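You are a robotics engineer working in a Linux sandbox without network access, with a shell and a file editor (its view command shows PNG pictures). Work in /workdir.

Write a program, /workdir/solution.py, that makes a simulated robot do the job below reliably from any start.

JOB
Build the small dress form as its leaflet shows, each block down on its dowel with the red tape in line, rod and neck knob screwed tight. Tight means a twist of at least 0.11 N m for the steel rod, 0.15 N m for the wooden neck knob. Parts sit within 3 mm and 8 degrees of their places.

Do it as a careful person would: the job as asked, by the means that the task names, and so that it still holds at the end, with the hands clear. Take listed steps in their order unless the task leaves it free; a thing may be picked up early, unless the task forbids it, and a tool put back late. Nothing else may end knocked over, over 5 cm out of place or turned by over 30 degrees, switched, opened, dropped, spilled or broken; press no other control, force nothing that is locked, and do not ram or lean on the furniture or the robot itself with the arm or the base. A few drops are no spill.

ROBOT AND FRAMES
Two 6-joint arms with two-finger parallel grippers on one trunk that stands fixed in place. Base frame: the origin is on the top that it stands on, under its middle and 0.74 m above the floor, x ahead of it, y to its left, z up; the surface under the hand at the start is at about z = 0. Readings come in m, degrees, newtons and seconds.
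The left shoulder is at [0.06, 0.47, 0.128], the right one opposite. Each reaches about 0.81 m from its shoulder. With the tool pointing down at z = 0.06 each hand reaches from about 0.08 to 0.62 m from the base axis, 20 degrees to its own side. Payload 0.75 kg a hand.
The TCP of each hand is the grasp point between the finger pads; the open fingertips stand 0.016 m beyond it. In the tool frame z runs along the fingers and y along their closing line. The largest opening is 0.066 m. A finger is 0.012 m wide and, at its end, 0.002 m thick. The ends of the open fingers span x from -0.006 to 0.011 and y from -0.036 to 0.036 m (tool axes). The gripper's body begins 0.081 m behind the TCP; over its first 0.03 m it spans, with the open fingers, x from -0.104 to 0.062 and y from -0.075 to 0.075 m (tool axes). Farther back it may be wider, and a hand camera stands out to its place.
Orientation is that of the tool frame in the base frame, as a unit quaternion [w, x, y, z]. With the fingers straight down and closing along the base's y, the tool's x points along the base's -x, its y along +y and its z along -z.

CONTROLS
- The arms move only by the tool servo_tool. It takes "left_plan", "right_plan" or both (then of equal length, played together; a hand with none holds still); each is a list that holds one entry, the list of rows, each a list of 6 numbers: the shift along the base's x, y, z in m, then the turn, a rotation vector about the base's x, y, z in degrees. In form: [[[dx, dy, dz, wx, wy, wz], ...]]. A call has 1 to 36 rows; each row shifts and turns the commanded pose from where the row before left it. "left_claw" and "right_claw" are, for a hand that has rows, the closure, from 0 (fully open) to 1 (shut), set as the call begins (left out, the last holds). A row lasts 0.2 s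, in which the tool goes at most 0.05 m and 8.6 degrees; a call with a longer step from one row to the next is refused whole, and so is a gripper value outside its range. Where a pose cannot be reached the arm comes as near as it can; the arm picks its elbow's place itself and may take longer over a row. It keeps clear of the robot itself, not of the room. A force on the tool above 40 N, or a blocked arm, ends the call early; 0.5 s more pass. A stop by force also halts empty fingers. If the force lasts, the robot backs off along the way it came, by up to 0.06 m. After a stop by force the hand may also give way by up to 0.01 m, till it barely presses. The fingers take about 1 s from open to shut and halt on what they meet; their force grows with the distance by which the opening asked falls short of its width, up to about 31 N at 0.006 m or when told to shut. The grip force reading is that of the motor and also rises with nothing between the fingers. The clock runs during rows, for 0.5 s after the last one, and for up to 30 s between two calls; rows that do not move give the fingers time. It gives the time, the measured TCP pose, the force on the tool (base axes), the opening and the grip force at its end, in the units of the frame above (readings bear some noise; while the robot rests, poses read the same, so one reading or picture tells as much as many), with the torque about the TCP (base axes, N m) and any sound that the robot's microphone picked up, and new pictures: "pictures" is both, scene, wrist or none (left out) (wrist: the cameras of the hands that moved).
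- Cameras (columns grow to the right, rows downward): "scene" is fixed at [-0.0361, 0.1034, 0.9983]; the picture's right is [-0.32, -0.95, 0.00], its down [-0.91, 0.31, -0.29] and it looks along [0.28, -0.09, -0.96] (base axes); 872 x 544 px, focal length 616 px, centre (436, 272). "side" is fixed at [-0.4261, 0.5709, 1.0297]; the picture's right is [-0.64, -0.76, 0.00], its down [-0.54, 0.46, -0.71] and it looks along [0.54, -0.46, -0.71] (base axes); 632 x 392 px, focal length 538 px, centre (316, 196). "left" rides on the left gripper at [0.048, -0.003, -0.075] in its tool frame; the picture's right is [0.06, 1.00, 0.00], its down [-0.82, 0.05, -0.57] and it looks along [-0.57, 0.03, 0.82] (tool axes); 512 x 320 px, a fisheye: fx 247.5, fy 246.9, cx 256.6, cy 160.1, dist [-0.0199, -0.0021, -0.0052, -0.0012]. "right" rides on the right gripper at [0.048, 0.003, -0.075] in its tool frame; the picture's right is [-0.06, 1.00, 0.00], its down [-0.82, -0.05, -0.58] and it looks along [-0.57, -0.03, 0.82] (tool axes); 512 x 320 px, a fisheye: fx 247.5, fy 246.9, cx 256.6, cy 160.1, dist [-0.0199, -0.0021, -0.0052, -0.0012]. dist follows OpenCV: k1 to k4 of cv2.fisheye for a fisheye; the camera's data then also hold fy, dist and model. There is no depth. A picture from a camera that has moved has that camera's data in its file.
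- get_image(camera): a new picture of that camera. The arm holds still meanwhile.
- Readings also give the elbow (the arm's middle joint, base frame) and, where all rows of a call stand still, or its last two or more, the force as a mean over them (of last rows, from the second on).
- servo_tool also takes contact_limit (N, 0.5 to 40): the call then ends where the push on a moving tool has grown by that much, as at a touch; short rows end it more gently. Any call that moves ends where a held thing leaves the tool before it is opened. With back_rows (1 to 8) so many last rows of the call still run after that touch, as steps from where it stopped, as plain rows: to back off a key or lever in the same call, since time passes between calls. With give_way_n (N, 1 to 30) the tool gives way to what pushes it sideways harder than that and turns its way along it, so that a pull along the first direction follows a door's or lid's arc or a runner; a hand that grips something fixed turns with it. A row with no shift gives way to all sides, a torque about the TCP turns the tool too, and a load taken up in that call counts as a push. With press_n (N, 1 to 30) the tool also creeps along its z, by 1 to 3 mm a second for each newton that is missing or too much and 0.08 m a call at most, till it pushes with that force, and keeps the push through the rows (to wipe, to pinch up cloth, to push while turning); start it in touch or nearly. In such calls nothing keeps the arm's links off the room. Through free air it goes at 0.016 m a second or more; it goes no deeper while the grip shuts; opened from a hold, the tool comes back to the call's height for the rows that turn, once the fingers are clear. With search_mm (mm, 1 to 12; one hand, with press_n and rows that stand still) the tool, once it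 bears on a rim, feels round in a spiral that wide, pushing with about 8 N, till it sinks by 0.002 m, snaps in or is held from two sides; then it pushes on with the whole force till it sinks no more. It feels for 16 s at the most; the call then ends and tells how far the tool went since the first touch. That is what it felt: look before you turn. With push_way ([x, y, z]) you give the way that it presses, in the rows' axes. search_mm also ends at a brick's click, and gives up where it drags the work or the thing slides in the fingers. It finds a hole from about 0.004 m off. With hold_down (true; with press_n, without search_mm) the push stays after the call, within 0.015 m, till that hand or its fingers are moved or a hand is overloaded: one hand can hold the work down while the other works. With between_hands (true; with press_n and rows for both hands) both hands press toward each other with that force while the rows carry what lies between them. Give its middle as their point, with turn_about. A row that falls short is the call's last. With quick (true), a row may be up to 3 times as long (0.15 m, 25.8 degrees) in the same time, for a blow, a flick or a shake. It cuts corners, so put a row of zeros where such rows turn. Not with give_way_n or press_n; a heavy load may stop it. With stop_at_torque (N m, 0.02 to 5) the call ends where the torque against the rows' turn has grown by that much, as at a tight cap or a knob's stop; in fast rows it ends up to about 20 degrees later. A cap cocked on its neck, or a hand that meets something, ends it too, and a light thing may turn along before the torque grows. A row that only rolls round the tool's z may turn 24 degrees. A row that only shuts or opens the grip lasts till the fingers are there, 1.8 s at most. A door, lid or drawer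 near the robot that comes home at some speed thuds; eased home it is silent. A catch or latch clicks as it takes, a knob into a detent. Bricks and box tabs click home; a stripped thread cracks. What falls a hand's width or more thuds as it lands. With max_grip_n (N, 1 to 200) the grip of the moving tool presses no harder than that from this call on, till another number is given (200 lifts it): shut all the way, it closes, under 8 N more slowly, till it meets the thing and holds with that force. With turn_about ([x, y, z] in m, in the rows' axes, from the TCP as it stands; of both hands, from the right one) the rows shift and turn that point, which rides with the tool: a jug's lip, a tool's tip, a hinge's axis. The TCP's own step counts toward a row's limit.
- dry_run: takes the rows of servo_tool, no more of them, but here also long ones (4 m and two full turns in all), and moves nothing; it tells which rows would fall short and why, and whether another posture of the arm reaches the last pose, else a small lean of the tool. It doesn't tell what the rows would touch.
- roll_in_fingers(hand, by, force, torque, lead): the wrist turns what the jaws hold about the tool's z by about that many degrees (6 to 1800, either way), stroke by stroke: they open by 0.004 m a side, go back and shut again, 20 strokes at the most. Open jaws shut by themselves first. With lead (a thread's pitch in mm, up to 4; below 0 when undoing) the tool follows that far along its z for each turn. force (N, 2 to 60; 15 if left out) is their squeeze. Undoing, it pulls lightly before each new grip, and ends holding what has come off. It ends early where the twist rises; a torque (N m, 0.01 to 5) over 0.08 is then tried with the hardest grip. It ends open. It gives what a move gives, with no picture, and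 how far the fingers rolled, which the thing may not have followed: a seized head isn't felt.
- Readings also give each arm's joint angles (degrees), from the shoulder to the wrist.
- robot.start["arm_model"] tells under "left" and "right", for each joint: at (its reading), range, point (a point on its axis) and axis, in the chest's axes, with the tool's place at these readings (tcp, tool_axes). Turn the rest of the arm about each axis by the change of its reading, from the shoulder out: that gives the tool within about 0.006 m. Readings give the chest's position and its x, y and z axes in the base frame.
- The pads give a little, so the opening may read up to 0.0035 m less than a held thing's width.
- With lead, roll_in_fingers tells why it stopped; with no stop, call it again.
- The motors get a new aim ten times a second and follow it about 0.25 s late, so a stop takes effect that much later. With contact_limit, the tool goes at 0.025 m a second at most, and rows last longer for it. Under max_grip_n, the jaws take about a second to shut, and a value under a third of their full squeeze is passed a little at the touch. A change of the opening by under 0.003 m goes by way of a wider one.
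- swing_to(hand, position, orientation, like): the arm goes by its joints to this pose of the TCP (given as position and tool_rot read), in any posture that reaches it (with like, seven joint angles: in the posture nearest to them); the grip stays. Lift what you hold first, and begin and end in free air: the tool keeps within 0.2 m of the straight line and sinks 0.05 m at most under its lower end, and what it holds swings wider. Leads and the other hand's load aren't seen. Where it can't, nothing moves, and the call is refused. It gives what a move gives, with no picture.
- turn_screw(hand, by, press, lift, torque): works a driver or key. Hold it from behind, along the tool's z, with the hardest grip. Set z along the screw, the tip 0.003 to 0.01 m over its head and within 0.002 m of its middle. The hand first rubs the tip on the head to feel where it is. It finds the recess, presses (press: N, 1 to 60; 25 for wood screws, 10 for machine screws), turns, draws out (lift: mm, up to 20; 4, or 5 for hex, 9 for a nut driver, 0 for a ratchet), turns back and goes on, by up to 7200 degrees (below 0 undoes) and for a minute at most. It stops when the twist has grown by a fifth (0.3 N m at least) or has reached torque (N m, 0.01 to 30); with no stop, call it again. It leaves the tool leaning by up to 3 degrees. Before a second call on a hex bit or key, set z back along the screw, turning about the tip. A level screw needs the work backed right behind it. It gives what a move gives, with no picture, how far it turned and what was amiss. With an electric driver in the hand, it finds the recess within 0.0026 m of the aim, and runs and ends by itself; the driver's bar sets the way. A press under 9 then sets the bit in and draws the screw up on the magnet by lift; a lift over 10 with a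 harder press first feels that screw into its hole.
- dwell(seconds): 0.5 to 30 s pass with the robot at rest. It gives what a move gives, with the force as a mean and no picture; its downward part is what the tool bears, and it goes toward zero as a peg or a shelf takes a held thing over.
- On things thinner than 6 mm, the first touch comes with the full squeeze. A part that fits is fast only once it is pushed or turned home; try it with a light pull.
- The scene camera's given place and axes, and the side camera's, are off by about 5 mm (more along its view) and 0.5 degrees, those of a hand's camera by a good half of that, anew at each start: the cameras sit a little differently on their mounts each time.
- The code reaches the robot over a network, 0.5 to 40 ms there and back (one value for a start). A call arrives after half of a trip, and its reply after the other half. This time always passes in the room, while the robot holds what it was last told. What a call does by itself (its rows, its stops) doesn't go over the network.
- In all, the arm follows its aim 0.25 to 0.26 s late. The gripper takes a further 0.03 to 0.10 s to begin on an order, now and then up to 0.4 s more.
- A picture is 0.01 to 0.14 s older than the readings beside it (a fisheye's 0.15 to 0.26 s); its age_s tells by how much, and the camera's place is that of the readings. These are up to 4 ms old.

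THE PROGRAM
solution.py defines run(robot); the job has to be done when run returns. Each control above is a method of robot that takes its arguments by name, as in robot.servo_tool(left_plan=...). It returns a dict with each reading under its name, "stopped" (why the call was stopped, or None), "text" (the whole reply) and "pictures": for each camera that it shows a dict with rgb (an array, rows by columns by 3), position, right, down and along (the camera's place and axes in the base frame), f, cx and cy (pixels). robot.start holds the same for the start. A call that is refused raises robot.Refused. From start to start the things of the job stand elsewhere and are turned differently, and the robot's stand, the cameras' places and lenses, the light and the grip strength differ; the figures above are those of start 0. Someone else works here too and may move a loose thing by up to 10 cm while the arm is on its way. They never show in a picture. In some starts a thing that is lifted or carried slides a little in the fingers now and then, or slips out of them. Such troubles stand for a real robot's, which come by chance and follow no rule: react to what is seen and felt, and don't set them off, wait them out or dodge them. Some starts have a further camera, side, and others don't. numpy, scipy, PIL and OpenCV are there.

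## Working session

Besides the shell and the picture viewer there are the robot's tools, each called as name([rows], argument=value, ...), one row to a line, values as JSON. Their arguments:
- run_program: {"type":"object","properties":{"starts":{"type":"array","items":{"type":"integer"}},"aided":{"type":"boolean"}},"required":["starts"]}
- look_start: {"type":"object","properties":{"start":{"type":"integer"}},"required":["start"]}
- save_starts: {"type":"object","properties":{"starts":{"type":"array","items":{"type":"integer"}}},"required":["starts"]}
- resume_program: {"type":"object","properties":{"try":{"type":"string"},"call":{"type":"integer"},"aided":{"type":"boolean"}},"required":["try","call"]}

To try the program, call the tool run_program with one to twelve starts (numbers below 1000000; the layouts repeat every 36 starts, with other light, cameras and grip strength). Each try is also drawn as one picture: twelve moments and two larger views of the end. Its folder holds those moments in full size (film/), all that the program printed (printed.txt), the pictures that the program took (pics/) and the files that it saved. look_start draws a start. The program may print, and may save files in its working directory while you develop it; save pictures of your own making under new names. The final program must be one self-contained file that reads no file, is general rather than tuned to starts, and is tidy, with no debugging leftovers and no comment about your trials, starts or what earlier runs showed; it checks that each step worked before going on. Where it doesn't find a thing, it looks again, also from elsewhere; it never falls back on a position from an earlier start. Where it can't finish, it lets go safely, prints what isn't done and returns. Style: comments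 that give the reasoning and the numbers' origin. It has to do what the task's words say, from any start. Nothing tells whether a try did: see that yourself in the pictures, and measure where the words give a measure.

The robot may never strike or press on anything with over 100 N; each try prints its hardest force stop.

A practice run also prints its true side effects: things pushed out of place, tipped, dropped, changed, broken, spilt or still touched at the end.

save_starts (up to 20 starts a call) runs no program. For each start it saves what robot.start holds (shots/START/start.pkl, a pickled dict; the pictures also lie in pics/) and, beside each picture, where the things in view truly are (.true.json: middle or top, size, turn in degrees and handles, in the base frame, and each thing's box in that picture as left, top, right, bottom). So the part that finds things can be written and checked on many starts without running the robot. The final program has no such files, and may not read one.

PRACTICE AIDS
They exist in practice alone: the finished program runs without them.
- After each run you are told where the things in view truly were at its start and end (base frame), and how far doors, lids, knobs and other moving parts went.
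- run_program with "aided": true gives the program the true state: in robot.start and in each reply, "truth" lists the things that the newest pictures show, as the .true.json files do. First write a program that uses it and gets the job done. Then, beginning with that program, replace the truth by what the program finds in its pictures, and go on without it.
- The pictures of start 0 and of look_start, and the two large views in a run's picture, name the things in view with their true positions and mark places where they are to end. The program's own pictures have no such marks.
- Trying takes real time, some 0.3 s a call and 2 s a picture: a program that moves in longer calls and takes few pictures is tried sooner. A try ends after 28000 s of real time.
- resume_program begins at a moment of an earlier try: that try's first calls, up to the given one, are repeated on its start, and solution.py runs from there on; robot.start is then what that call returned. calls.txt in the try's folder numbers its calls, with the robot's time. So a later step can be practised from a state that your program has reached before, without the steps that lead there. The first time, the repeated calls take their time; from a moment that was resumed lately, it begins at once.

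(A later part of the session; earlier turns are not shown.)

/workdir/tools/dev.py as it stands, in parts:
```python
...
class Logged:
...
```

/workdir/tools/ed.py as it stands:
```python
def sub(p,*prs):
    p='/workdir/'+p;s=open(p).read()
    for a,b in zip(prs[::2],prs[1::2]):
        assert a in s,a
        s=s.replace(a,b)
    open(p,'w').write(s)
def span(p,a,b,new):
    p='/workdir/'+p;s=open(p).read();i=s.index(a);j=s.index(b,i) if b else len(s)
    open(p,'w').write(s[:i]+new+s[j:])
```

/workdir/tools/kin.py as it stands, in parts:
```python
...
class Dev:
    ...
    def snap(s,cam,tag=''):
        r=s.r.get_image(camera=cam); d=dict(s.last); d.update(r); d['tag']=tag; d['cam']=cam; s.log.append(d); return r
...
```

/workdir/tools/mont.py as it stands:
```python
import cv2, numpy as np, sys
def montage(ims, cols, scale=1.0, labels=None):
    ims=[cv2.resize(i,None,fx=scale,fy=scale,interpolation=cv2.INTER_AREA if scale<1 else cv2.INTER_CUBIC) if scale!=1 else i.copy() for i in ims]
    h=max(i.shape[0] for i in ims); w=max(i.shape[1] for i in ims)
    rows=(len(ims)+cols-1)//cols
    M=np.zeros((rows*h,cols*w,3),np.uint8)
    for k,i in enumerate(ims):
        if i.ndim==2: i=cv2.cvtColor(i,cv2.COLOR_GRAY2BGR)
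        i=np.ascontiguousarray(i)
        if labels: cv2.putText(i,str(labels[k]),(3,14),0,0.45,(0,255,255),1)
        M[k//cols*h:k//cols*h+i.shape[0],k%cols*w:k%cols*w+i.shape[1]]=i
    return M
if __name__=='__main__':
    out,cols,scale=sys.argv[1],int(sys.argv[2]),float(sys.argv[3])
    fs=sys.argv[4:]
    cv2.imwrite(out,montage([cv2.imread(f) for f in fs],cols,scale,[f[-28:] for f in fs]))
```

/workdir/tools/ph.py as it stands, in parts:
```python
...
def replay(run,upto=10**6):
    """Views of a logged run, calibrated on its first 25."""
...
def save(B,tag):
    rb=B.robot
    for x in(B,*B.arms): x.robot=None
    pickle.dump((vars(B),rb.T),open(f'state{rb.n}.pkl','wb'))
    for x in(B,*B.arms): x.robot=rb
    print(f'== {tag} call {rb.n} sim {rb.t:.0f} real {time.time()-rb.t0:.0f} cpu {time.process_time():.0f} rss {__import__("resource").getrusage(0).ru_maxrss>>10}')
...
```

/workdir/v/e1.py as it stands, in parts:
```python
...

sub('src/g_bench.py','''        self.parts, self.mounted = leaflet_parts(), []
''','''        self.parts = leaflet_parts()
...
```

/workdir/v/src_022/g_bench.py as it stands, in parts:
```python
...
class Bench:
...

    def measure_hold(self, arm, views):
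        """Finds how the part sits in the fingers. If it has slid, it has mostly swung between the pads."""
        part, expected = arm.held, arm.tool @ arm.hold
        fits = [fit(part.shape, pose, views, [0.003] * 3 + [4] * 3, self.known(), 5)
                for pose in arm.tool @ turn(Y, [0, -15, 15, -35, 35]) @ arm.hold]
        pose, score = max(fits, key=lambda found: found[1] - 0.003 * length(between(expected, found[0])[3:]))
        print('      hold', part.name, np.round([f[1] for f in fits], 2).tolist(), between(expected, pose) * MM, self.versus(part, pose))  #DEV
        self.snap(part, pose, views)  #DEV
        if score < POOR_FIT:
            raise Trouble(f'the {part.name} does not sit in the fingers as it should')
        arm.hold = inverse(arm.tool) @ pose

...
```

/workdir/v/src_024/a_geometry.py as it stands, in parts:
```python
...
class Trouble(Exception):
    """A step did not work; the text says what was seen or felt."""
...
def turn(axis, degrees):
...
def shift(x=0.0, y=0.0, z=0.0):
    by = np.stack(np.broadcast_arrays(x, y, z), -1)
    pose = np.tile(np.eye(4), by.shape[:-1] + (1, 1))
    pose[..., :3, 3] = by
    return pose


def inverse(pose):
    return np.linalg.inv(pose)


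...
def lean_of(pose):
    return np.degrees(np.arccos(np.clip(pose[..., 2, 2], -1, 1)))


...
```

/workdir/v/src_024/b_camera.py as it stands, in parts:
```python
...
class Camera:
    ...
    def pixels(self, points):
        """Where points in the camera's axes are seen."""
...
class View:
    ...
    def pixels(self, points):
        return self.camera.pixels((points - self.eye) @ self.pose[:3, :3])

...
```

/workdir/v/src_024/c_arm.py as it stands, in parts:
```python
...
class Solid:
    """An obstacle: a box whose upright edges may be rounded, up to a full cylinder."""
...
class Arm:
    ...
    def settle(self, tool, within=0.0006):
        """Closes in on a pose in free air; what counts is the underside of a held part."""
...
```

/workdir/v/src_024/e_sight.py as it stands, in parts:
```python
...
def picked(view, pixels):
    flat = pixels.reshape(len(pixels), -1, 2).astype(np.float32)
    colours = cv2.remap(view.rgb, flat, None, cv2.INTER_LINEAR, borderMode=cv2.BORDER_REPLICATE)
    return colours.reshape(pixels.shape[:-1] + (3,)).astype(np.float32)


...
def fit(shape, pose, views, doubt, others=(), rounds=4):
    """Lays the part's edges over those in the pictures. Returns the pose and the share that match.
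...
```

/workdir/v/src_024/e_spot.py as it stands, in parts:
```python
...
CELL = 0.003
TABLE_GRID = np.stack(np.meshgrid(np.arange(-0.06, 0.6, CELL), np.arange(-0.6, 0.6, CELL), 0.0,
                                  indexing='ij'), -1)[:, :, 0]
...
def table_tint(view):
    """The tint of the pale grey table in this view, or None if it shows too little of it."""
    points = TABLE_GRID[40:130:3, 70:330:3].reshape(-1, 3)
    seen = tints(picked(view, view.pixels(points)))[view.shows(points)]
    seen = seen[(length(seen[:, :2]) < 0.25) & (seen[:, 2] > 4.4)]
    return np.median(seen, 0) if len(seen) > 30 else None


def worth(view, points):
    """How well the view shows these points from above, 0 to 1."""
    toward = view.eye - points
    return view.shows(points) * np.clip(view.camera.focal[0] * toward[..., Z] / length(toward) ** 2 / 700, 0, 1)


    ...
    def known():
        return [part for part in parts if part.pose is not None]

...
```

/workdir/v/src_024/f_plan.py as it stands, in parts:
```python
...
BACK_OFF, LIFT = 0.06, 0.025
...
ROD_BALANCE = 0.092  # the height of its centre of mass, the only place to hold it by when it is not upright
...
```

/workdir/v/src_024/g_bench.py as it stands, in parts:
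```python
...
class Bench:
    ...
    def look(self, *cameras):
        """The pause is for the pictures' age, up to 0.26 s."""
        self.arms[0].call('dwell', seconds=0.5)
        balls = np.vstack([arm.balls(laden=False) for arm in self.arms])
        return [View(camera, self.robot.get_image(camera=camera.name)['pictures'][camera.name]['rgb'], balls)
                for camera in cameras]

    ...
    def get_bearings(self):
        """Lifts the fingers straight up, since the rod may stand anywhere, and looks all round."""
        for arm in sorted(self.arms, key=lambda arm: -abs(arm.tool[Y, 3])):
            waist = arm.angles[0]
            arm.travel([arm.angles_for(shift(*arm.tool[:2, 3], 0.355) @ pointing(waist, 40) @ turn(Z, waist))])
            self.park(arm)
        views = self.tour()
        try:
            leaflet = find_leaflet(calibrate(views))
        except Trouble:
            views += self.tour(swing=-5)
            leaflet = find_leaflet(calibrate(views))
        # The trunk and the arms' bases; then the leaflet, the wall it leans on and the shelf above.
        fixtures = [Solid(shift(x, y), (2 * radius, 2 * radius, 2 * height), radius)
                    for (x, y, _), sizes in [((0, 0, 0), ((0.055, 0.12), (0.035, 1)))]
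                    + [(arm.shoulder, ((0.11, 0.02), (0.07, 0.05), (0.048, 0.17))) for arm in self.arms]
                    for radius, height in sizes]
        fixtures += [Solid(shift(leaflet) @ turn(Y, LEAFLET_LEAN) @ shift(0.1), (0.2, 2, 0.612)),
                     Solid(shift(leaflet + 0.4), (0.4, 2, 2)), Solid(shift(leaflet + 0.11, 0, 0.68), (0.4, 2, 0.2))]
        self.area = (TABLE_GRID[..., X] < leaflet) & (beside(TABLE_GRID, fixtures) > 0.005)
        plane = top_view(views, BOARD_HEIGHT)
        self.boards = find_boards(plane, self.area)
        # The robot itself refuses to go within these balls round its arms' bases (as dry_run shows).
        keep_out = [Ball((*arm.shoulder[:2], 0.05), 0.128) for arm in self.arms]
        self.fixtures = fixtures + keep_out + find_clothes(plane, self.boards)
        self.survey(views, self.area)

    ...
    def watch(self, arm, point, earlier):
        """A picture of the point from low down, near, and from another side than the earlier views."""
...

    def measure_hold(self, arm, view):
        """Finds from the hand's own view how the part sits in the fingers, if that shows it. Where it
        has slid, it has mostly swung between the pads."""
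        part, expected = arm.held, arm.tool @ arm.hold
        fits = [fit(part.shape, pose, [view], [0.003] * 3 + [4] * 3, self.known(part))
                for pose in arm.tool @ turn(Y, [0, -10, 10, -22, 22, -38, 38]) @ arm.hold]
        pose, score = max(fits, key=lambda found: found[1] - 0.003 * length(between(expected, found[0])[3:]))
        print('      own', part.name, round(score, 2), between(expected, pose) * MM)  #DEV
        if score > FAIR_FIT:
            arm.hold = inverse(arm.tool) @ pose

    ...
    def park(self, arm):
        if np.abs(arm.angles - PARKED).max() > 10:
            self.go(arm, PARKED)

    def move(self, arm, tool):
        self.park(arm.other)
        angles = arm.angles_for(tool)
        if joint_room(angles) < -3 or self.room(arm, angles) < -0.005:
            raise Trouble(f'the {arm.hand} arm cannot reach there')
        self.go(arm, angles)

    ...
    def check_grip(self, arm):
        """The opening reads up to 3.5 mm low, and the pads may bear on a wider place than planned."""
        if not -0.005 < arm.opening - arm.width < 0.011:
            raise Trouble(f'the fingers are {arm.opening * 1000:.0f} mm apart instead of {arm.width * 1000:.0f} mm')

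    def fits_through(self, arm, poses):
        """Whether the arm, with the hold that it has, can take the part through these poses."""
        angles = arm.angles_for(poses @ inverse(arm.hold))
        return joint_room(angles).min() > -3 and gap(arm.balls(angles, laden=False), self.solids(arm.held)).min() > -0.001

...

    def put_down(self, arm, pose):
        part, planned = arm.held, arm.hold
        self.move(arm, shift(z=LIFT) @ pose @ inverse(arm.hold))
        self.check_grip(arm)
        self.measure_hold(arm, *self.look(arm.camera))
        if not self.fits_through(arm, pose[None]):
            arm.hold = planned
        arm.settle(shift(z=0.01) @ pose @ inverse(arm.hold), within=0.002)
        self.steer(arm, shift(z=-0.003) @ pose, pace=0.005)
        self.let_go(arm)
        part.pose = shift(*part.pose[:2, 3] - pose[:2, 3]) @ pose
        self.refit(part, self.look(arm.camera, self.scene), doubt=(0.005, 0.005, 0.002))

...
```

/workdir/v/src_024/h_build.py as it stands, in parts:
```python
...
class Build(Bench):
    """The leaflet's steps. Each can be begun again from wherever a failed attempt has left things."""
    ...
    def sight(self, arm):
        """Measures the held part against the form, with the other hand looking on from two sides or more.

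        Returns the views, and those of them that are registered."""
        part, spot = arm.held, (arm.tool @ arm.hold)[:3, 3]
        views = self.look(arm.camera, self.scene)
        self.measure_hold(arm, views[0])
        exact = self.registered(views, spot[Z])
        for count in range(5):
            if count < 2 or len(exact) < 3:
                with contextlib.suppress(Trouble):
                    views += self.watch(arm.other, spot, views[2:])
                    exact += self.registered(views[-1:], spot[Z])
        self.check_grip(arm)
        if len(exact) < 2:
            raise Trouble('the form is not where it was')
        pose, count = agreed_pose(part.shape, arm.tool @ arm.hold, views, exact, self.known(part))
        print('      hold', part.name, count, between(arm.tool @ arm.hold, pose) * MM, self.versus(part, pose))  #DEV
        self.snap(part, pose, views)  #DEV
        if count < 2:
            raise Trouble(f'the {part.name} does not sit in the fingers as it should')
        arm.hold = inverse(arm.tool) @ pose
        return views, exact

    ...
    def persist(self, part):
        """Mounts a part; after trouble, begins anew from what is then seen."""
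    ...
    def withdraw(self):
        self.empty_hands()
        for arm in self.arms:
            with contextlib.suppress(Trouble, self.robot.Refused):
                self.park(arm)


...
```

```bash
cd /workdir; grep -H "fetch rod" runs/02[0-3]*/out.txt | cut -c1-220; echo; grep -H "^  foot" runs/02[23]*/out.txt | cut -c1-220; cp solution.py /tmp/solution_keep.py; cmp solution.py v/solution_024.py && echo same
cat > solution.py <<'EOF'
import numpy as np
def run(robot):
    def show(r):
        print(r['t'], r['right_position'], r['right_tool_rot'], r['right_grip_width'], r['right_contact_force'])
    show(robot.start)
    print(robot.start['text'][:1500])
    for k in range(3):
        for cam in ('scene', 'right', 'side'):
            try:
                r = robot.get_image(camera=cam)
            except Exception as e:
                print(e); continue
            for t in r.get('truth', []):
                if 'steel' in str(t): print(cam, t)
        show(robot.dwell(seconds=0.5))
EOF
```

```text
runs/020_start0/out.txt:  fetch rod right 0.0 [ 360.9 -313.    12. ] None
runs/020_start0/out.txt:  fetch rod right 0.0 [ 155.1 -167.2   -2.4] None
runs/020_start1/out.txt:  fetch rod right 0.0 [ 354.9 -267.     8.8] None
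runs/020_start3/out.txt:  fetch rod right 55.0 [ 303.2 -266.1   15.6] (array([ 84., 102.,   0.]), np.float64(0.0))
runs/020_start3/out.txt:  fetch rod left 0.0 [ 80.8 103.   -0.6] None
runs/020_start8/out.txt:  fetch rod right 0.0 [ 301.2 -314.    12.9] None
runs/020_start8/out.txt:  fetch rod right 0.0 [182.5 -73.1  22.5] None
runs/020_start9/out.txt:  fetch rod right 0.0 [ 326.  -391.9   13.2] None
runs/022_start36/out.txt:  fetch rod right 0.0 [ 360.9 -313.1   12.1] None
runs/022_start37/out.txt:  fetch rod right 0.0 [ 355.7 -267.5    8. ] None
runs/022_start39/out.txt:  fetch rod right 0.0 [ 303.2 -267.8   13.5] None
runs/022_start44/out.txt:  fetch rod right 0.0 [ 300.7 -314.4   13.7] None
runs/022_start45/out.txt:  fetch rod right 0.0 [ 325.8 -392.2   13.5] None
runs/022_start46/out.txt:  fetch rod right 0.0 [ 312.7 -269.8    6.1] None
runs/022_start47/out.txt:  fetch rod right 0.0 [ 304.8 -267.7   14.1] None
runs/022_start50/out.txt:  fetch rod right 0.0 [ 360.3 -314.8   10.1] None
runs/023_start38/out.txt:  fetch rod right 38.0 [ 305.2 -216.1   12. ] 0.0 (array([246.,  30.,   0.]), np.float64(0.0))
runs/023_start38/out.txt:  fetch rod left 0.0 [258.4  34.2   0.8] 0.0 None
runs/023_start41/out.txt:  fetch rod right 0.0 [ 259.8 -262.4   13.3] 0.0 None
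runs/023_start42/out.txt:  fetch rod right 0.0 [ 261.8 -260.5   13.6] 0.0 None
runs/023_start53/out.txt:  fetch rod right 0.0 [ 364.1 -368.2    9.2] 0.0 None
runs/023_start55/out.txt:  fetch rod right 0.0 [ 310.  -359.3   11.9] 0.0 None
runs/023_start57/out.txt:  fetch rod right 55.0 [ 303.7 -189.2   11.7] 0.0 (array([ 84., 120.,   0.]), np.float64(0.0))
runs/023_start57/out.txt:  fetch rod left 0.0 [ 77.5 127.3   0.1] 0.0 None
runs/023_start62/out.txt:  fetch rod right 55.0 [ 353.5 -268.5    8.5] 0.0 (array([ 84., 102.,   0.]), np.float64(0.0))
runs/023_start62/out.txt:  fetch rod left 0.0 [ 84.9 102.7  -0.1] 0.0 None
runs/023_start64/out.txt:  fetch rod right 55.0 [ 311.5 -265.2    7.7] 0.0 (array([ 84., 102.,   0.]), np.float64(0.0))
runs/023_start64/out.txt:  fetch rod left 0.0 [ 81.8 105.3  -7.5] 0.0 None
runs/023_start65/out.txt:  fetch rod right 0.0 [ 374.9 -299.2   14.1] 0.0 None
runs/023_start66/out.txt:  fetch rod right 38.0 [ 278.8 -232.7   15. ] 0.0 (array([282., 102.,   0.]), np.float64(0.0))
runs/023_start66/out.txt:  fetch rod left 0.0 [281.1 100.    2.9] 0.0 None
runs/023_start67/out.txt:  fetch rod right 0.0 [ 312.4 -266.5   14.4] 0.0 None
runs/023_start71/out.txt:  fetch rod right 0.0 [ 363.3 -315.6   10.7] 0.0 None

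runs/022_start36/out.txt:  foot [279.3 -35.   -0.2] [255.3 -99.   -0.2] [601.6 419.3] [447.3  68.4] 0.017
runs/022_start36/out.txt:  foot [201.7 -44.8  -0.3] [185.7 -68.8  -0.3] [553.3 420.4] [168.9  31.2] 0.045
runs/022_start36/out.txt:  foot [191.4 -65.1   1.1] [191.4 -73.1   1.1] [558.8 418.1] [34.  8.] 0.041
runs/022_start37/out.txt:  foot [259.4  13.9  -2. ] [179.4 -58.1  -2. ] [541.4 428.9] [546.6 177.4] 0.008
runs/022_start37/out.txt:  foot [193.4 -55.2  -0.1] [169.4 -63.2  -0.1] [544.3 421.2] [102.9  70.9] 0.005
runs/022_start39/out.txt:  foot [249.7   2.    0.4] [225.7 -62.    0.4] [557.2 440.4] [589.6 205.7] 0.008
runs/022_start39/out.txt:  foot [225.7 -56.9   1.4] [225.7 -64.9   1.4] [560.  437.6] [159.2 132.3] 0.006
runs/022_start44/out.txt:  foot [182.9 -74.4   0.1] [182.9 -74.4   0.1] [558.1 414.3] [0. 0.] 0.043
runs/022_start45/out.txt:  foot [ 172.  -137.1   -0.2] [ 172.  -137.1   -0.2] [617.3 351.2] [0. 0.] 0.055
runs/022_start46/out.txt:  foot [253.5  -7.4  -3.5] [181.5 -63.4  -3.5] [547.1 424.4] [561.5 129.8] 0.009
runs/022_start46/out.txt:  foot [195.3 -62.   -0.9] [179.3 -62.   -0.9] [545.2 425.1] [68.6 56.6] 0.01
runs/022_start47/out.txt:  foot [169.7  -9.3  -0.4] [177.7 -57.3  -0.4] [540.3 429.1] [378.4 116.2] 0.012
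runs/022_start47/out.txt:  foot [168.1 -49.2  -0.1] [168.1 -57.2  -0.1] [538.2 426.7] [116.6  79.3] 0.012
runs/022_start50/out.txt:  foot [290.4 -71.9  -1.6] [ 266.4 -103.9   -1.6] [609.9 420.3] [239.7  41.5] 0.016
runs/022_start50/out.txt:  foot [273.9 -97.5   0. ] [ 265.9 -105.5    0. ] [611.2 418.6] [57.3 11.9] 0.015
runs/023_start38/out.txt:  foot [133.3  84.2  -0.9] [165.3  92.2  -0.9] [392.2 572. ] [144.7 114.4] 0.029
runs/023_start41/out.txt:  foot [200.8 -16.5  -0.2] [176.8 -56.5  -0.2] [539.3 429.7] [348.9 118.1] 0.013
runs/023_start41/out.txt:  foot [183.2 -50.9  -0.4] [183.2 -58.9  -0.4] [543.  429.2] [101.2  72.5] 0.01
runs/023_start42/out.txt:  foot [140.4 -30.9   0.1] [156.4 -54.9   0.1] [533.7 426.1] [250.6 127.4] 0.008
runs/023_start42/out.txt:  foot [142.9 -45.9   2.6] [150.9 -53.9   2.6] [531.8 425.9] [152.4 117.6] 0.009
runs/023_start53/out.txt:  foot [ 294.7 -120.6   -3.2] [ 294.7 -120.6   -3.2] [635.6 420.9] [5.3 5.3] 0.038
runs/023_start53/out.txt:  foot [ 343.  -147.6   -3. ] [ 327.  -147.6   -3. ] [672.9 418.6] [54.1 16. ] 0.017
runs/023_start55/out.txt:  foot [ 162.2 -109.     0.1] [ 162.2 -109.     0.1] [588.  375.2] [0. 0.] 0.023
runs/023_start57/out.txt:  foot [164.3  34.5  -0.2] [180.3  66.5  -0.2] [421.1 549.8] [291.4 122.3] 0.02
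runs/023_start57/out.txt:  foot [173.5  60.3   0.6] [181.5  68.3   0.6] [419.7 551.8] [123.5  91.3] 0.018
runs/023_start62/out.txt:  foot [224.6  46.4  -2.4] [176.6  62.4  -2.4] [424. 545.] [286.9 170.7] 0.01
runs/023_start62/out.txt:  foot [195.8  64.3  -0.5] [179.8  64.3  -0.5] [423.  547.5] [143. 129.] 0.007
runs/023_start64/out.txt:  foot [281.1   1.1  -2.3] [193.1  73.1  -2.3] [418.6 559.2] [670.5 200.3] 0.012
runs/023_start64/out.txt:  foot [229.7  61.1  -0.7] [205.7  77.1  -0.7] [419.  566.2] [216.2 124.3] 0.007
runs/023_start64/out.txt:  foot [217.6  74.4  -2.8] [201.6  74.4  -2.8] [420.2 562.5] [126. 107.] 0.01
runs/023_start65/out.txt:  foot [275.7 -80.8  -0.2] [251.7 -96.8  -0.2] [598.3 419.6] [149.9  29.6] 0.015
runs/023_start65/out.txt:  foot [261.5 -96.6  -1.5] [253.5 -96.6  -1.5] [598.7 420.6] [27.5 12. ] 0.014
runs/023_start66/out.txt:  foot [187.7  54.5   1.1] [179.7  62.5   1.1] [424.7 545.8] [168.  132.8] 0.008
runs/023_start67/out.txt:  foot [271.2  13.   -0. ] [223.2 -59.   -0. ] [553.6 442.2] [580.9 232.7] 0.008
runs/023_start67/out.txt:  foot [228.5 -54.1   0.4] [228.5 -62.1   0.4] [558.2 441.3] [172.2 151.6] 0.007
runs/023_start71/out.txt:  foot [344.6 -87.6  -2. ] [ 264.6 -103.6   -2. ] [609.  419.7] [365.2  84.4] 0.014
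runs/023_start71/out.txt:  foot [ 280.9 -109.    -0. ] [ 272.9 -109.    -0. ] [616.9 419.1] [33.  21.5] 0.008
same
```

resume_program(try="024_start84", call=123, aided=true)

```text
start 84: the program ran to its end; ended at 253 s after 12 calls; force stops 0; side effects: df rod is still touched; picture: runs/025_start84/film.png
truly, at the start (base frame, m): dress form foot middle [0.249, -0.033, 0.017], turned -91.0 degrees; turned wooden riser middle [0.283, 0.107, 0.016], turned -19.0 degrees; hip block middle [0.326, 0.195, 0.035], turned -84.0 degrees; high hip block middle [0.191, 0.329, 0.032], turned -98.0 degrees; waist block middle [0.086, 0.228, 0.028], turned -7.0 degrees; bust block middle [0.323, 0.317, 0.039], turned -94.0 degrees; shoulder block middle [0.213, 0.2, 0.031], turned 38.0 degrees; neck piece middle [0.117, -0.142, 0.009], turned 31.0 degrees; steel rod middle [0.325, -0.251, 0.149], turned 88.0 degrees; wooden neck knob middle [0.225, -0.328, 0.015], turned -29.0 degrees; dress form leaflet middle [0.475, 0.005, 0.133], turned -90.0 degrees; green t-shirt middle [0.483, 0.354, 0.029], its own corners (two of the hem, then the upper outer ends) [[0.503, 0.402, 0.002], [0.497, 0.336, 0.001], [0.503, 0.268, 0.001], [0.445, 0.419, 0.001]], the middle of its top edge [0.468, 0.299, 0.022], 20% lying open; stem board middle [0.257, -0.199, 0.012], turned -92.0 degrees; block board middle [0.24, 0.255, 0.006], turned -90.0 degrees; orange t-shirt middle [0.493, -0.344, 0.029], its own corners (two of the hem, then the upper outer ends) [[0.473, -0.392, 0.002], [0.479, -0.326, 0.001], [0.473, -0.258, 0.001], [0.531, -0.409, 0.001]], the middle of its top edge [0.508, -0.289, 0.022], 20% lying open; purple shorts middle [0.315, 0.634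, 0.022], its own corners (two of the hem, then the upper outer ends) [[0.292, 0.578, 0.002], [0.297, 0.687, 0.001], [0.32, 0.681, 0.015], [0.342, 0.673, 0.001]], the middle of its top edge [0.299, 0.72, 0.024], 29% lying open
truly, at the end (base frame, m): dress form foot middle [0.176, 0.056, 0.017], turned -93.0 degrees; turned wooden riser middle [0.283, 0.107, 0.016], turned -19.0 degrees; hip block middle [0.326, 0.195, 0.035], turned -84.0 degrees; high hip block middle [0.191, 0.329, 0.032], turned -98.0 degrees; waist block middle [0.086, 0.228, 0.028], turned -7.0 degrees; bust block middle [0.323, 0.317, 0.039], turned -94.0 degrees; shoulder block middle [0.213, 0.2, 0.031], turned 38.0 degrees; neck piece middle [0.117, -0.142, 0.009], turned 31.0 degrees; steel rod middle [0.068, 0.153, 0.136], turned -162.0 degrees; wooden neck knob middle [0.225, -0.328, 0.015], turned -29.0 degrees; block board middle [0.24, 0.255, 0.006], turned -90.0 degrees; green t-shirt middle [0.483, 0.354, 0.029], its own corners (two of the hem, then the upper outer ends) [[0.503, 0.402, 0.002], [0.497, 0.336, 0.001], [0.503, 0.268, 0.001], [0.445, 0.419, 0.001]], the middle of its top edge [0.468, 0.299, 0.022], 20% lying open; purple shorts middle [0.315, 0.634, 0.022], its own corners (two of the hem, then the upper outer ends) [[0.292, 0.578, 0.002], [0.297, 0.687, 0.001], [0.32, 0.681, 0.015], [0.342, 0.673, 0.001]], the middle of its top edge [0.299, 0.72, 0.024], 29% lying open; dress form leaflet middle [0.475, 0.005, 0.133], turned -90.0 degrees; stem board middle [0.256, -0.199, 0.012], turned -92.0 degrees
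250.1 [0.0859, 0.1281, 0.2084] [-0.246, 0.46, 0.836, 0.168] 0.0095 [0.9, -0.2, -2.2]
t: 250.1
left_position: [0.4156, 0.4715, 0.3601]
left_tool_rot: [0.487, -0.002, 0.873, 0.0]
left_contact_force: [0.1, -0.4, 0.4]
left_moment: [-0.04, -0.01, 0.03]
left_grip_width: 0.0659
left_grip_force: 0.1
left_joint angles: [-0.3, -32.2, 0.0, 112.4, 0.0, 41.6, 0.0]
left_elbow: [-0.0484, 0.4696, 0.4159]
right_position: [0.0859, 0.1281, 0.2084]
right_tool_rot: [-0.246, 0.46, 0.836, 0.168]
right_contact_force: [0.9, -0.2, -2.2]
right_moment: [0.13, -0.03, -0.01]
right_grip_width: 0.0095
right_grip_force: 28.1
right_joint angles: [81.2, 30.4, 0.0, 56.5, 21.3, 65.3, 134.7]
right_elbow: [0.092, -0.2681, 0.358]
right joints allow a turn about the tool's z of: [40.0, -310.0]
chest position: [0.0001, 0.0, 0.1281]
chest axes: [[1.0, 0.0, 0.0], [0.0, 1.0, 0.0], [0.0, 0.0, 1.0]]
scene {'name': 'steel rod', 'centre': [0.068, 0.153, 0.136], 'size': [0.026, 0.026, 0.274], 'yaw': -162.0, 'tilt': 15, 'foot_top_z': [-0.001, 0.272]}
right {'name': 'steel rod', 'centre': [0.068, 0.153, 0.136], 'size': [0.026, 0.026, 0.274], 'yaw': -162.0, 'tilt': 15, 'foot_top_z': [-0.001, 0.272]}
side {'name': 'steel rod', 'centre': [0.068, 0.153, 0.136], 'size': [0.026, 0.026, 0.274], 'yaw': -162.0, 'tilt': 15, 'foot_top_z': [-0.001, 0.272]}
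251.2 [0.0857, 0.1276, 0.2084] [-0.245, 0.46, 0.837, 0.167] 0.0095 [-0.8, 0.3, -3.0]
scene {'name': 'steel rod', 'centre': [0.068, 0.153, 0.136], 'size': [0.026, 0.026, 0.274], 'yaw': -162.0, 'tilt': 15, 'foot_top_z': [-0.001, 0.272]}
right {'name': 'steel rod', 'centre': [0.068, 0.153, 0.136], 'size': [0.026, 0.026, 0.274], 'yaw': -162.0, 'tilt': 15, 'foot_top_z': [-0.001, 0.272]}
side {'name': 'steel rod', 'centre': [0.068, 0.153, 0.136], 'size': [0.026, 0.026, 0.274], 'yaw': -162.0, 'tilt': 15, 'foot_top_z': [-0.001, 0.272]}
252.3 [0.0859, 0.1277, 0.2087] [-0.245, 0.46, 0.837, 0.167] 0.0095 [-0.8, -1.1, -3.7]
scene {'name': 'steel rod', 'centre': [0.068, 0.153, 0.136], 'size': [0.026, 0.026, 0.274], 'yaw': -162.0, 'tilt': 15, 'foot_top_z': [0.0, 0.272]}
right {'name': 'steel rod', 'centre': [0.068, 0.153, 0.136], 'size': [0.026, 0.026, 0.274], 'yaw': -162.0, 'tilt': 15, 'foot_top_z': [0.0, 0.272]}
side {'name': 'steel rod', 'centre': [0.068, 0.153, 0.136], 'size': [0.026, 0.026, 0.274], 'yaw': -162.0, 'tilt': 15, 'foot_top_z': [0.0, 0.272]}
253.5 [0.0859, 0.1277, 0.209] [-0.245, 0.46, 0.837, 0.167] 0.0095 [0.2, -0.7, -3.0]
```

```bash
cd /workdir; cp v/solution_024.py solution.py; cat tools/driver.py tools/dev.py tools/ph.py tools/t_det.py tools/ed.py tools/lg.sh
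```

```text
import os; os.environ['OMP_NUM_THREADS']=os.environ['OPENBLAS_NUM_THREADS']='1'
import sys; sys.path.insert(0,'/workdir/tools')
import ph
def run(robot):
    try: ph.run(ph.Logged(robot,5000))
    except Exception:
        import traceback;traceback.print_exc(file=sys.stdout)
"""Dev wrapper: watchdog + a log of every call."""
import os,sys,pickle,threading,time,cv2
def watchdog(sec):
    def die():
        print('WATCHDOG');sys.stdout.flush();os._exit(1)
    t=threading.Timer(sec,die);t.daemon=True;t.start()
def notes(r): return [l for l in r['text'].split('\n') if not l.startswith(('t:','left_','right_','chest','left joints','right joints','truth','taken','stops so far'))]
def pack(r):
    r={k:v for k,v in r.items() if k not in('scene','side','left','right')}
    if r.get('pictures'): r['pictures']={c:{**p,'rgb':cv2.imencode('.png',p['rgb'],[cv2.IMWRITE_PNG_COMPRESSION,1])[1]} for c,p in r['pictures'].items()}
    return r
def unpack(r):
    r=dict(r)
    if r.get('pictures'): r['pictures']={c:{**p,'rgb':cv2.imdecode(p['rgb'],1)} for c,p in r['pictures'].items()}
    return r
def load(run):
    out=[]
    with open(run+'/calls.pkl','rb') as f:
        for _ in range(100000):
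            try: out.append(pickle.load(f))
            except Exception: break
    return out
class Logged:
    def __init__(s,robot,limit):
        watchdog(limit); s.real=sys.stdout; sys.stdout=open('out.txt','w',buffering=1)
        s.robot=robot;s.start=robot.start;s.Refused=robot.Refused;s.f=open('calls.pkl','wb');s.n=0;s.last=robot.start;s.T={};s.t0=time.time();s.t=0
        pickle.dump(('start',{},pack(robot.start)),s.f)
    def __getattr__(s,name):
        def call(**k):
            r=getattr(s.robot,name)(**k);s.n+=1;s.last=r if 'left_position' in r else s.last;s.T.update({t['name']:t for t in r.get('truth',[])});s.t=r.get('t',s.t)
            pickle.dump((name,k,pack(r)),s.f);s.f.flush()
            if r['stopped'] or notes(r): print(f'   [{s.n}] {name}:',r['stopped'],notes(r))
            return r
        return call
    def true(s,name):
        for t in s.last.get('truth',[]):
            if t['name']==name: return t
import sys,pickle,glob; sys.path.insert(0,'/workdir/tools')
from dev import *
for f in sorted(glob.glob('/workdir/src/*.py')): exec(compile(open(f).read(),f,'exec'))
from mont import montage
np.set_printoptions(suppress=True,linewidth=200,precision=1)
MM=np.array([1e3,1e3,1e3,1,1,1])
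FOOT,ROD,RISER,KNOB,NECK='dress form foot','steel rod','turned wooden riser','wooden neck knob','neck piece'
LONG={'foot':FOOT,'rod':ROD,'riser':RISER,'neck knob':KNOB}
def true_pose(part,T):
    t=T.get(LONG.get(part.name,part.name))
    return None if t is None else shift(*t['centre'])@turn(Z,t['yaw'])@shift(z=-t['size'][2]/2)
def screens(arms,cam):
    b=np.vstack([a.balls(laden=False) for a in arms])
    if cam.arm: b=b[length(b[:,:3]-(cam.arm.tool@cam.mount)[:3,3])>b[:,3]+.012]
    return b
def overlay(view,shape,pose,others=(),size=240,margin=1.25,flip=True,extra=()):
    toward = carry(inverse(pose), view.eye[None]) - shape.edges[:, 0]
    facing = (shape.edges[:, 2:] @ toward[..., None])[..., 0] > 0
    e = shape.edges[np.where(shape.drawn, facing.any(1), facing[:, 0] != facing[:, 1])]
    ok=in_sight(view, shape, pose, e[:, 0], others)
    p=view.pixels(carry(pose,e[:,0]));q=np.clip(p[e[:,0,2]<.06],0,view.camera.size);c=(q.max(0)+q.min(0))/2;r=max((q.max(0)-q.min(0)).max()/2*margin,10);s=size/2/r*(-1 if flip and view.camera.arm else 1)
    M=np.array([[s,0,size/2-s*c[0]],[0,s,size/2-s*c[1]]])
    im=cv2.warpAffine(np.uint8(255*(view.rgb[...,::-1]/255)**.75),M,(size,size),flags=cv2.INTER_CUBIC)
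    for x in (p[ok]-c)*s+size/2: cv2.circle(im,tuple(np.int32(x*16).tolist()),10,(255,0,255),-1,cv2.LINE_AA,4)
    for o in extra:
        f=(o.shape.edges[:,2:]@(carry(inverse(o.pose),view.eye[None])-o.shape.edges[:,0])[...,None])[...,0]>0
        e=o.shape.edges[np.where(o.shape.drawn,f.any(1),f[:,0]!=f[:,1])]
        for x in np.clip((view.pixels(carry(o.pose,e[:,0]))-c)*s+size/2,-9,9e3): cv2.circle(im,tuple(np.int32(x*16).tolist()),8,(0,255,0),-1,cv2.LINE_AA,4)
    return im
def old_views(n):
    s0=pickle.load(open(f'/workdir/shots/{n}/start.pkl','rb'))
    class RB: start=s0
    A={h:Arm(RB,h) for h in('left','right')};cams={h:a.camera for h,a in A.items()};cams['scene']=Camera('scene',s0['pictures']['scene'])
    off,mounts,P,jit=pickle.load(open(f'/workdir/runs/006_start{n}/cal.pkl','rb'))
    for h in A: A[h].offsets=off[h]
    for c in cams: cams[c].mount_error=between(cams[c].given_mount,mounts[c])
    L=pickle.load(open(f'/workdir/runs/006_start{n}/log.pkl','rb'))[:73]
    if n==0: L+=[d for d in pickle.load(open('/workdir/runs/005_start0/log.pkl','rb')) if d['cam'] in A]
    V=[]
    for d,j in zip(L,jit):
        for a in A.values(): a.read(d)
        c=cams[d['cam']];v=View(c,d['pictures'][d['cam']]['rgb'],screens(A.values(),c));v.jitter=j;v.place();v.truth={t['name']:t for t in d.get('truth',[])};V.append(v)
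    return A,V
def replay(run,upto=10**6):
    """Views of a logged run, calibrated on its first 25."""
    run=glob.glob('/workdir/runs/'+run)[0];C=load(run)
    class RB: start=unpack(C[0][2])
    B=Bench(RB);cams={a.hand:a.camera for a in B.arms};cams['scene']=B.scene;V=[];T={}
    for n,(name,k,r) in enumerate(C[:upto]):
        T={**T,**{t['name']:t for t in r.get('truth',[])}}
        if 'left_position' in r:
            for a in B.arms: a.read(r)
        if name=='get_image' and k['camera'] in cams:
            c=cams[k['camera']];v=View(c,unpack(r)['pictures'][c.name]['rgb'],screens(B.arms,c));v.n=n;v.truth=T;v.state={a.hand:(a.motors,a.opening) for a in B.arms};V.append(v)
    un=[a.offsets for a in B.arms]+[c.mount_error for c in cams.values()]+[v.jitter for v in V[:25]]
    if os.path.exists(run+'/cal2.pkl'):
        val,B.points=pickle.load(open(run+'/cal2.pkl','rb'))
        for u,x in zip(un,val): u[:]=x
    else: B.points=calibrate(V[:25]);pickle.dump((un,B.points),open(run+'/cal2.pkl','wb'))
    for v in V:
        v.place();v.corners=None
        for a in B.arms: a.motors,a.opening=v.state[a.hand]
        v.screens=screens(B.arms,v.camera)
    return B,V

def _snap(s,part,pose,views):
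    if not hasattr(s.robot,'n'): return
    ims=[overlay(v,part.shape,pose,s.known(part),size=300,margin=1.5,extra=s.known(part)[:2]) for v in views[:5]]
    cv2.imwrite(f'snap{s.robot.n:04d}_{part.name[:6].replace(" ","_")}.jpg',np.hstack(ims))
def _versus(s,part,pose):
    t=getattr(s.robot,'T',{});a,f=t.get(LONG.get(part.name,part.name)),t.get(FOOT)
    if not a or not f or s.parts[0].pose is None: return ''
    d=((pose@shift(z=part.shape.top/2))[:3,3]-s.parts[0].pose[:3,3]-np.subtract(a['centre'],f['centre'])-[0,0,.017])*1e3
    return f"vs truth {d} yaw {wrapped(yaw_of(pose)-a['yaw'])*part.shape.is_block:.0f} tilt {lean_of(pose):.0f}/{a['tilt']}"
def _tell(s,arm,text,part=None):
    r=s.robot.last;part=part or arm.held;o=''
    if 'truth' in s.robot.start and TELL:
        s.robot.get_image(camera=arm.other.hand if abs(arm.other.angles-PARKED).max()>10 else arm.hand);T=s.robot.T;a,f=T[LONG.get(part.name,part.name)],T[FOOT]
        o=f"true {np.subtract(a['centre'],f['centre'])[:2]*1e3} z {a['foot_top_z'][0]} yaw {a['yaw']} tilt {a['tilt']} rod {T[ROD]['yaw']} foot {f['yaw']} {f['tilt']}"
    print('     ',text,(arm.tool[:3,3]-s.parts[0].pose[:3,3])*1e3,'q6',arm.angles[5].round(),r[arm.hand+'_contact_force'],r[arm.hand+'_moment'],arm.opening,o)
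def _yaws(s,yaw):
    T=getattr(s.robot,'T',{});return [round(wrapped(T[p.name]['yaw']-yaw)) for p in s.mounted if p.shape.is_block and p.name in T]
Bench.true_yaws=_yaws
TELL=True
Bench.snap,Bench.versus,Bench.tell=_snap,_versus,_tell
def save(B,tag):
    rb=B.robot
    for x in(B,*B.arms): x.robot=None
    pickle.dump((vars(B),rb.T),open(f'state{rb.n}.pkl','wb'))
    for x in(B,*B.arms): x.robot=rb
    print(f'== {tag} call {rb.n} sim {rb.t:.0f} real {time.time()-rb.t0:.0f} cpu {time.process_time():.0f} rss {__import__("resource").getrusage(0).ru_maxrss>>10}')
def restore(rb,run,n):
    B=Build(rb);d,rb.T=pickle.load(open(glob.glob(f'/workdir/runs/{run}/state{n}.pkl')[0],'rb'));rb.n=n
    for p,q in zip(B.parts,d['parts']): p.pose=q.pose
    B.mounted={p:d['mounted'][q] for p,q in zip(B.parts,d['parts']) if q in d['mounted']}
    for k in('yaw','turned','arms','scene','boards','fixtures','area'): setattr(B,k,d[k])
    for a in B.arms: a.robot=rb
    return B
import os; os.environ['OMP_NUM_THREADS']=os.environ['OPENBLAS_NUM_THREADS']='1'
from ph import *
import ph
np.set_printoptions(precision=1)
for n in sys.argv[1:]:
    B,V=replay(n if '_' in n else f'015_start{n}',90);V=V[:25];T=V[-1].truth;t0=time.time()
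    lx=find_leaflet(B.points)
    area=(TABLE_GRID[...,0]<lx+.0)&(length(TABLE_GRID)>.06)&(np.hypot(TABLE_GRID[...,0]-.06,abs(TABLE_GRID[...,1])-.47)>.115)
    pl=top_view(V,.012);bo=find_boards(pl,area);cl=find_clothes(pl,bo)
    find_parts(B.parts,V,area,bo);foot=B.parts[0]
    off=between(true_pose(foot,T),foot.pose)[:3] if foot.pose is not None else np.zeros(3)
    print('==',n,round(time.time()-t0),'s',off*1e3,end=' ')
    o=[]
    for p in B.parts:
        t=T[LONG.get(p.name,p.name)];q=p.pose
        if q is None: o.append(p.name+' MISSING');continue
        d=((q@shift(z=p.shape.top/2))[:3,3]-t['centre']-off)*1e3;ot=[x for x in B.parts if x is not p and x.pose is not None];W=best_views(V,p.middle,9)
        y=wrapped(yaw_of(q)-t['yaw'])*p.shape.is_block;sc=fit(p.shape,q,W,[1e-4]*6,ot,1)[1]
        if sc<.48 or abs(y)>4 or abs(lean_of(q)-t['tilt'])>13 or length(d)>9: o.append(f"{p.name[:6]} {sc:.2f} {d.round().astype(int).tolist()} y{y:.0f} t{lean_of(q):.0f}/{t['tilt']}")
    print('|'.join(o).replace(', ',','))
def sub(p,*prs):
    p='/workdir/'+p;s=open(p).read()
    for a,b in zip(prs[::2],prs[1::2]):
        assert a in s,a
        s=s.replace(a,b)
    open(p,'w').write(s)
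def span(p,a,b,new):
    p='/workdir/'+p;s=open(p).read();i=s.index(a);j=s.index(b,i) if b else len(s)
    open(p,'w').write(s[:i]+new+s[j:])
#!/bin/bash
# lg.sh run from to : compact log
sed -n "/$2/,/$3/p" /workdir/runs/$1/out.txt | grep -v settle | sed 's/  */ /g; s/\[ /[/g; s/np.float64//; s/ q6.* true/ true/' | awk '/register/{r=r " " substr($2,1,1) $3;next}{print substr($0,1,175) r; r=""}'
```

```bash
cd /workdir; cat > tools/t_edge.py <<'EOF'
import os; os.environ['OMP_NUM_THREADS']=os.environ['OPENBLAS_NUM_THREADS']='1'
from ph import *
import ph
old=ph.TABLE_GRID
wide=np.stack(np.meshgrid(np.arange(-0.21,0.6,CELL),np.arange(-0.6,0.6,CELL),0.0,indexing='ij'),-1)[:,:,0]
ims=[]
for n in sys.argv[1:]:
    B,V=replay(n,90);V=V[:25]
    w=np.array([worth(v,wide) for v in V]);c=np.array([picked(v,v.pixels(wide)) for v in V])
    im=np.uint8((w[...,None]*c).sum(0)/(w.sum(0)[...,None]+1e-6))[...,::-1].copy()
    cnt=cv2.applyColorMap(np.uint8((w>0).sum(0).clip(0,10)*25),cv2.COLORMAP_JET)
    for a in (im,cnt): a[50,::4]=(0,0,255);a[30,::4]=(255,0,255)
    ims.append(np.vstack([im[::-1,::-1],cnt[::-1,::-1]]))
cv2.imwrite('/tmp/edge.png',np.hstack(ims))
EOF
cd tools; time python3 t_edge.py 023_start38 023_start57 023_start64 023_start71; grep -l "fetch rod.*\] \(8\|9\)[0-9]\.0\|dislodge rod\|shove rod" ../runs/*/out.txt
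```

```text
real	0m15.612s
user	0m15.370s
sys	0m0.840s
```

View /tmp/edge.png

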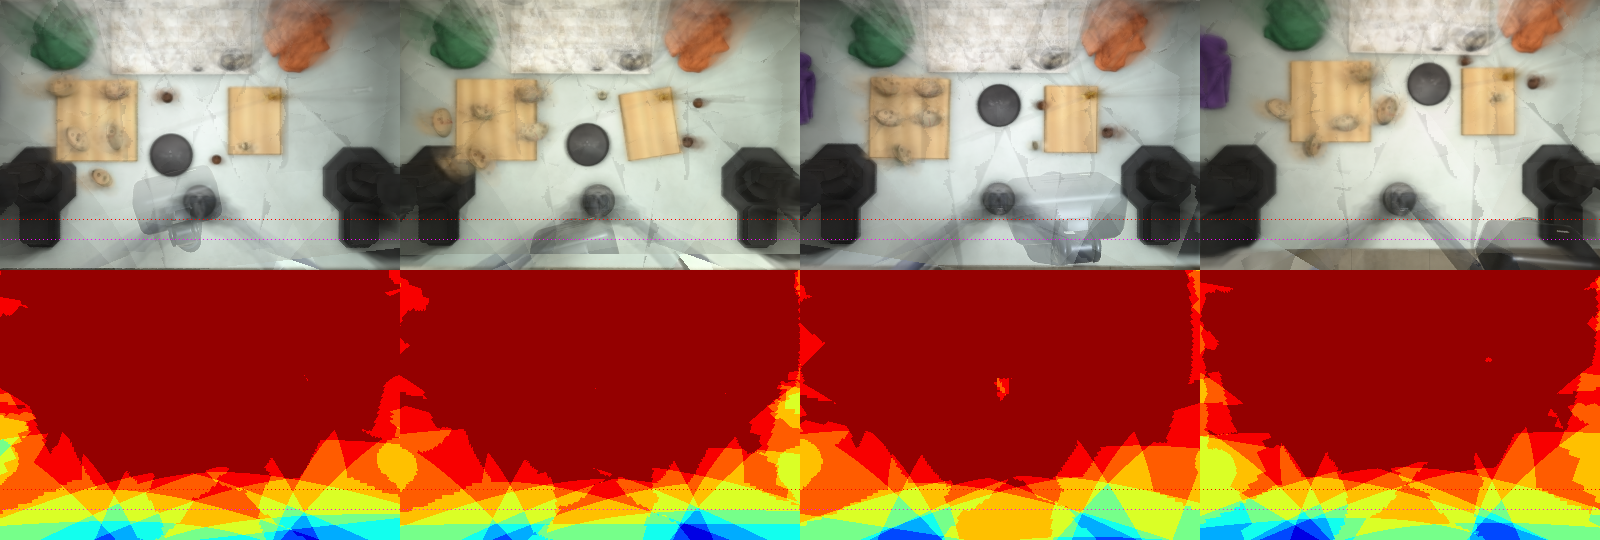

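```bash
cd /workdir/tools; python3 - <<'EOF'
from ed import *
sub('src/e_spot.py','np.arange(-0.06, 0.6, CELL)','np.arange(-0.15, 0.6, CELL)','TABLE_GRID[40:130:3, 70:330:3]','TABLE_GRID[70:160:3, 70:330:3]')
sub('src/g_bench.py',
'''        fixtures += [Solid(shift(leaflet) @''','''        fixtures += [Solid(shift(-0.085, arm.shoulder[Y]), (0.12, 0.12, 0.1)) for arm in self.arms]
        fixtures += [Solid(shift(leaflet) @''')
span('src/g_bench.py','    def measure_hold(','        pose, score = max(fits','''    def measure_hold(self, arm, views):
        """Finds how the part sits in the fingers, if the views show it. Where it has slid, it has
        mostly swung between the pads; the longer it is, the closer the guesses have to be."""
        part, expected = arm.held, arm.tool @ arm.hold
        swings = np.arange(-39, 40, 3) if part.shape.is_long else [0, -10, 10, -22, 22, -38, 38]
        fits = [fit(part.shape, pose, views, [0.003] * 3 + [4] * 3, self.known(part))
                for pose in arm.tool @ turn(Y, swings) @ arm.hold]
''')
span('src/g_bench.py','    def put_down(','        arm.settle(shift(z=0.01)','''    def plumb(self, arm, pose):
        """Brings the held rod into line over the pose. It topples if let go with a lean of 8 degrees,
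        and the hand's own camera may look right along it, so the other hand looks on from two sides."""
        for _ in range(4):
            views = self.look(arm.camera, self.scene)
            with contextlib.suppress(Trouble):
                while len(views) < 4:
                    views += self.watch(arm.other, (pose @ shift(z=ROD_BALANCE))[:3, 3], views[2:])
            self.park(arm.other)
            self.check_grip(arm)
            self.measure_hold(arm, views)
            print('      plumb', self.versus(arm.held, arm.tool @ arm.hold))  #DEV
            self.snap(arm.held, arm.tool @ arm.hold, views)  #DEV
            if lean_of(inverse(pose) @ arm.tool @ arm.hold) < 3:
                return
            if not self.fits_through(arm, pose[None]):
                break
            self.move(arm, shift(z=LIFT) @ pose @ inverse(arm.hold))
        raise Trouble('the rod has slid too far in the fingers')

    def put_down(self, arm, pose):
        part, planned = arm.held, arm.hold
        self.move(arm, shift(z=LIFT) @ pose @ inverse(arm.hold))
        self.check_grip(arm)
        if part.shape.is_long:
            self.plumb(arm, pose)
        else:
            self.measure_hold(arm, self.look(arm.camera))
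            if not self.fits_through(arm, pose[None]):
                arm.hold = planned  # a squat part that has swung rights itself on the table
''')
sub('src/h_build.py','self.measure_hold(arm, views[0])','self.measure_hold(arm, views[:1])')
EOF
cd ..; cp tools/driver.py solution.py
```

```text
(no output)
```

```bash
cd /workdir; cat > solution.py <<'EOF'
import os; os.environ['OMP_NUM_THREADS']=os.environ['OPENBLAS_NUM_THREADS']='1'
import sys; sys.path.insert(0,'/workdir/tools')
import ph
def run(robot):
    try:
        B=ph.Build(ph.Logged(robot,1500));B.get_bearings();ph.save(B,'bearings')
        for p in B.parts: print(p.name,None if p.pose is None else (p.middle*1e3,ph.lean_of(p.pose),B.versus(p,p.pose)))
        B.persist(B.rod);ph.save(B,'rod');B.withdraw()
    except Exception:
        import traceback;traceback.print_exc(file=sys.stdout)
EOF
```

```text
(no output)
```

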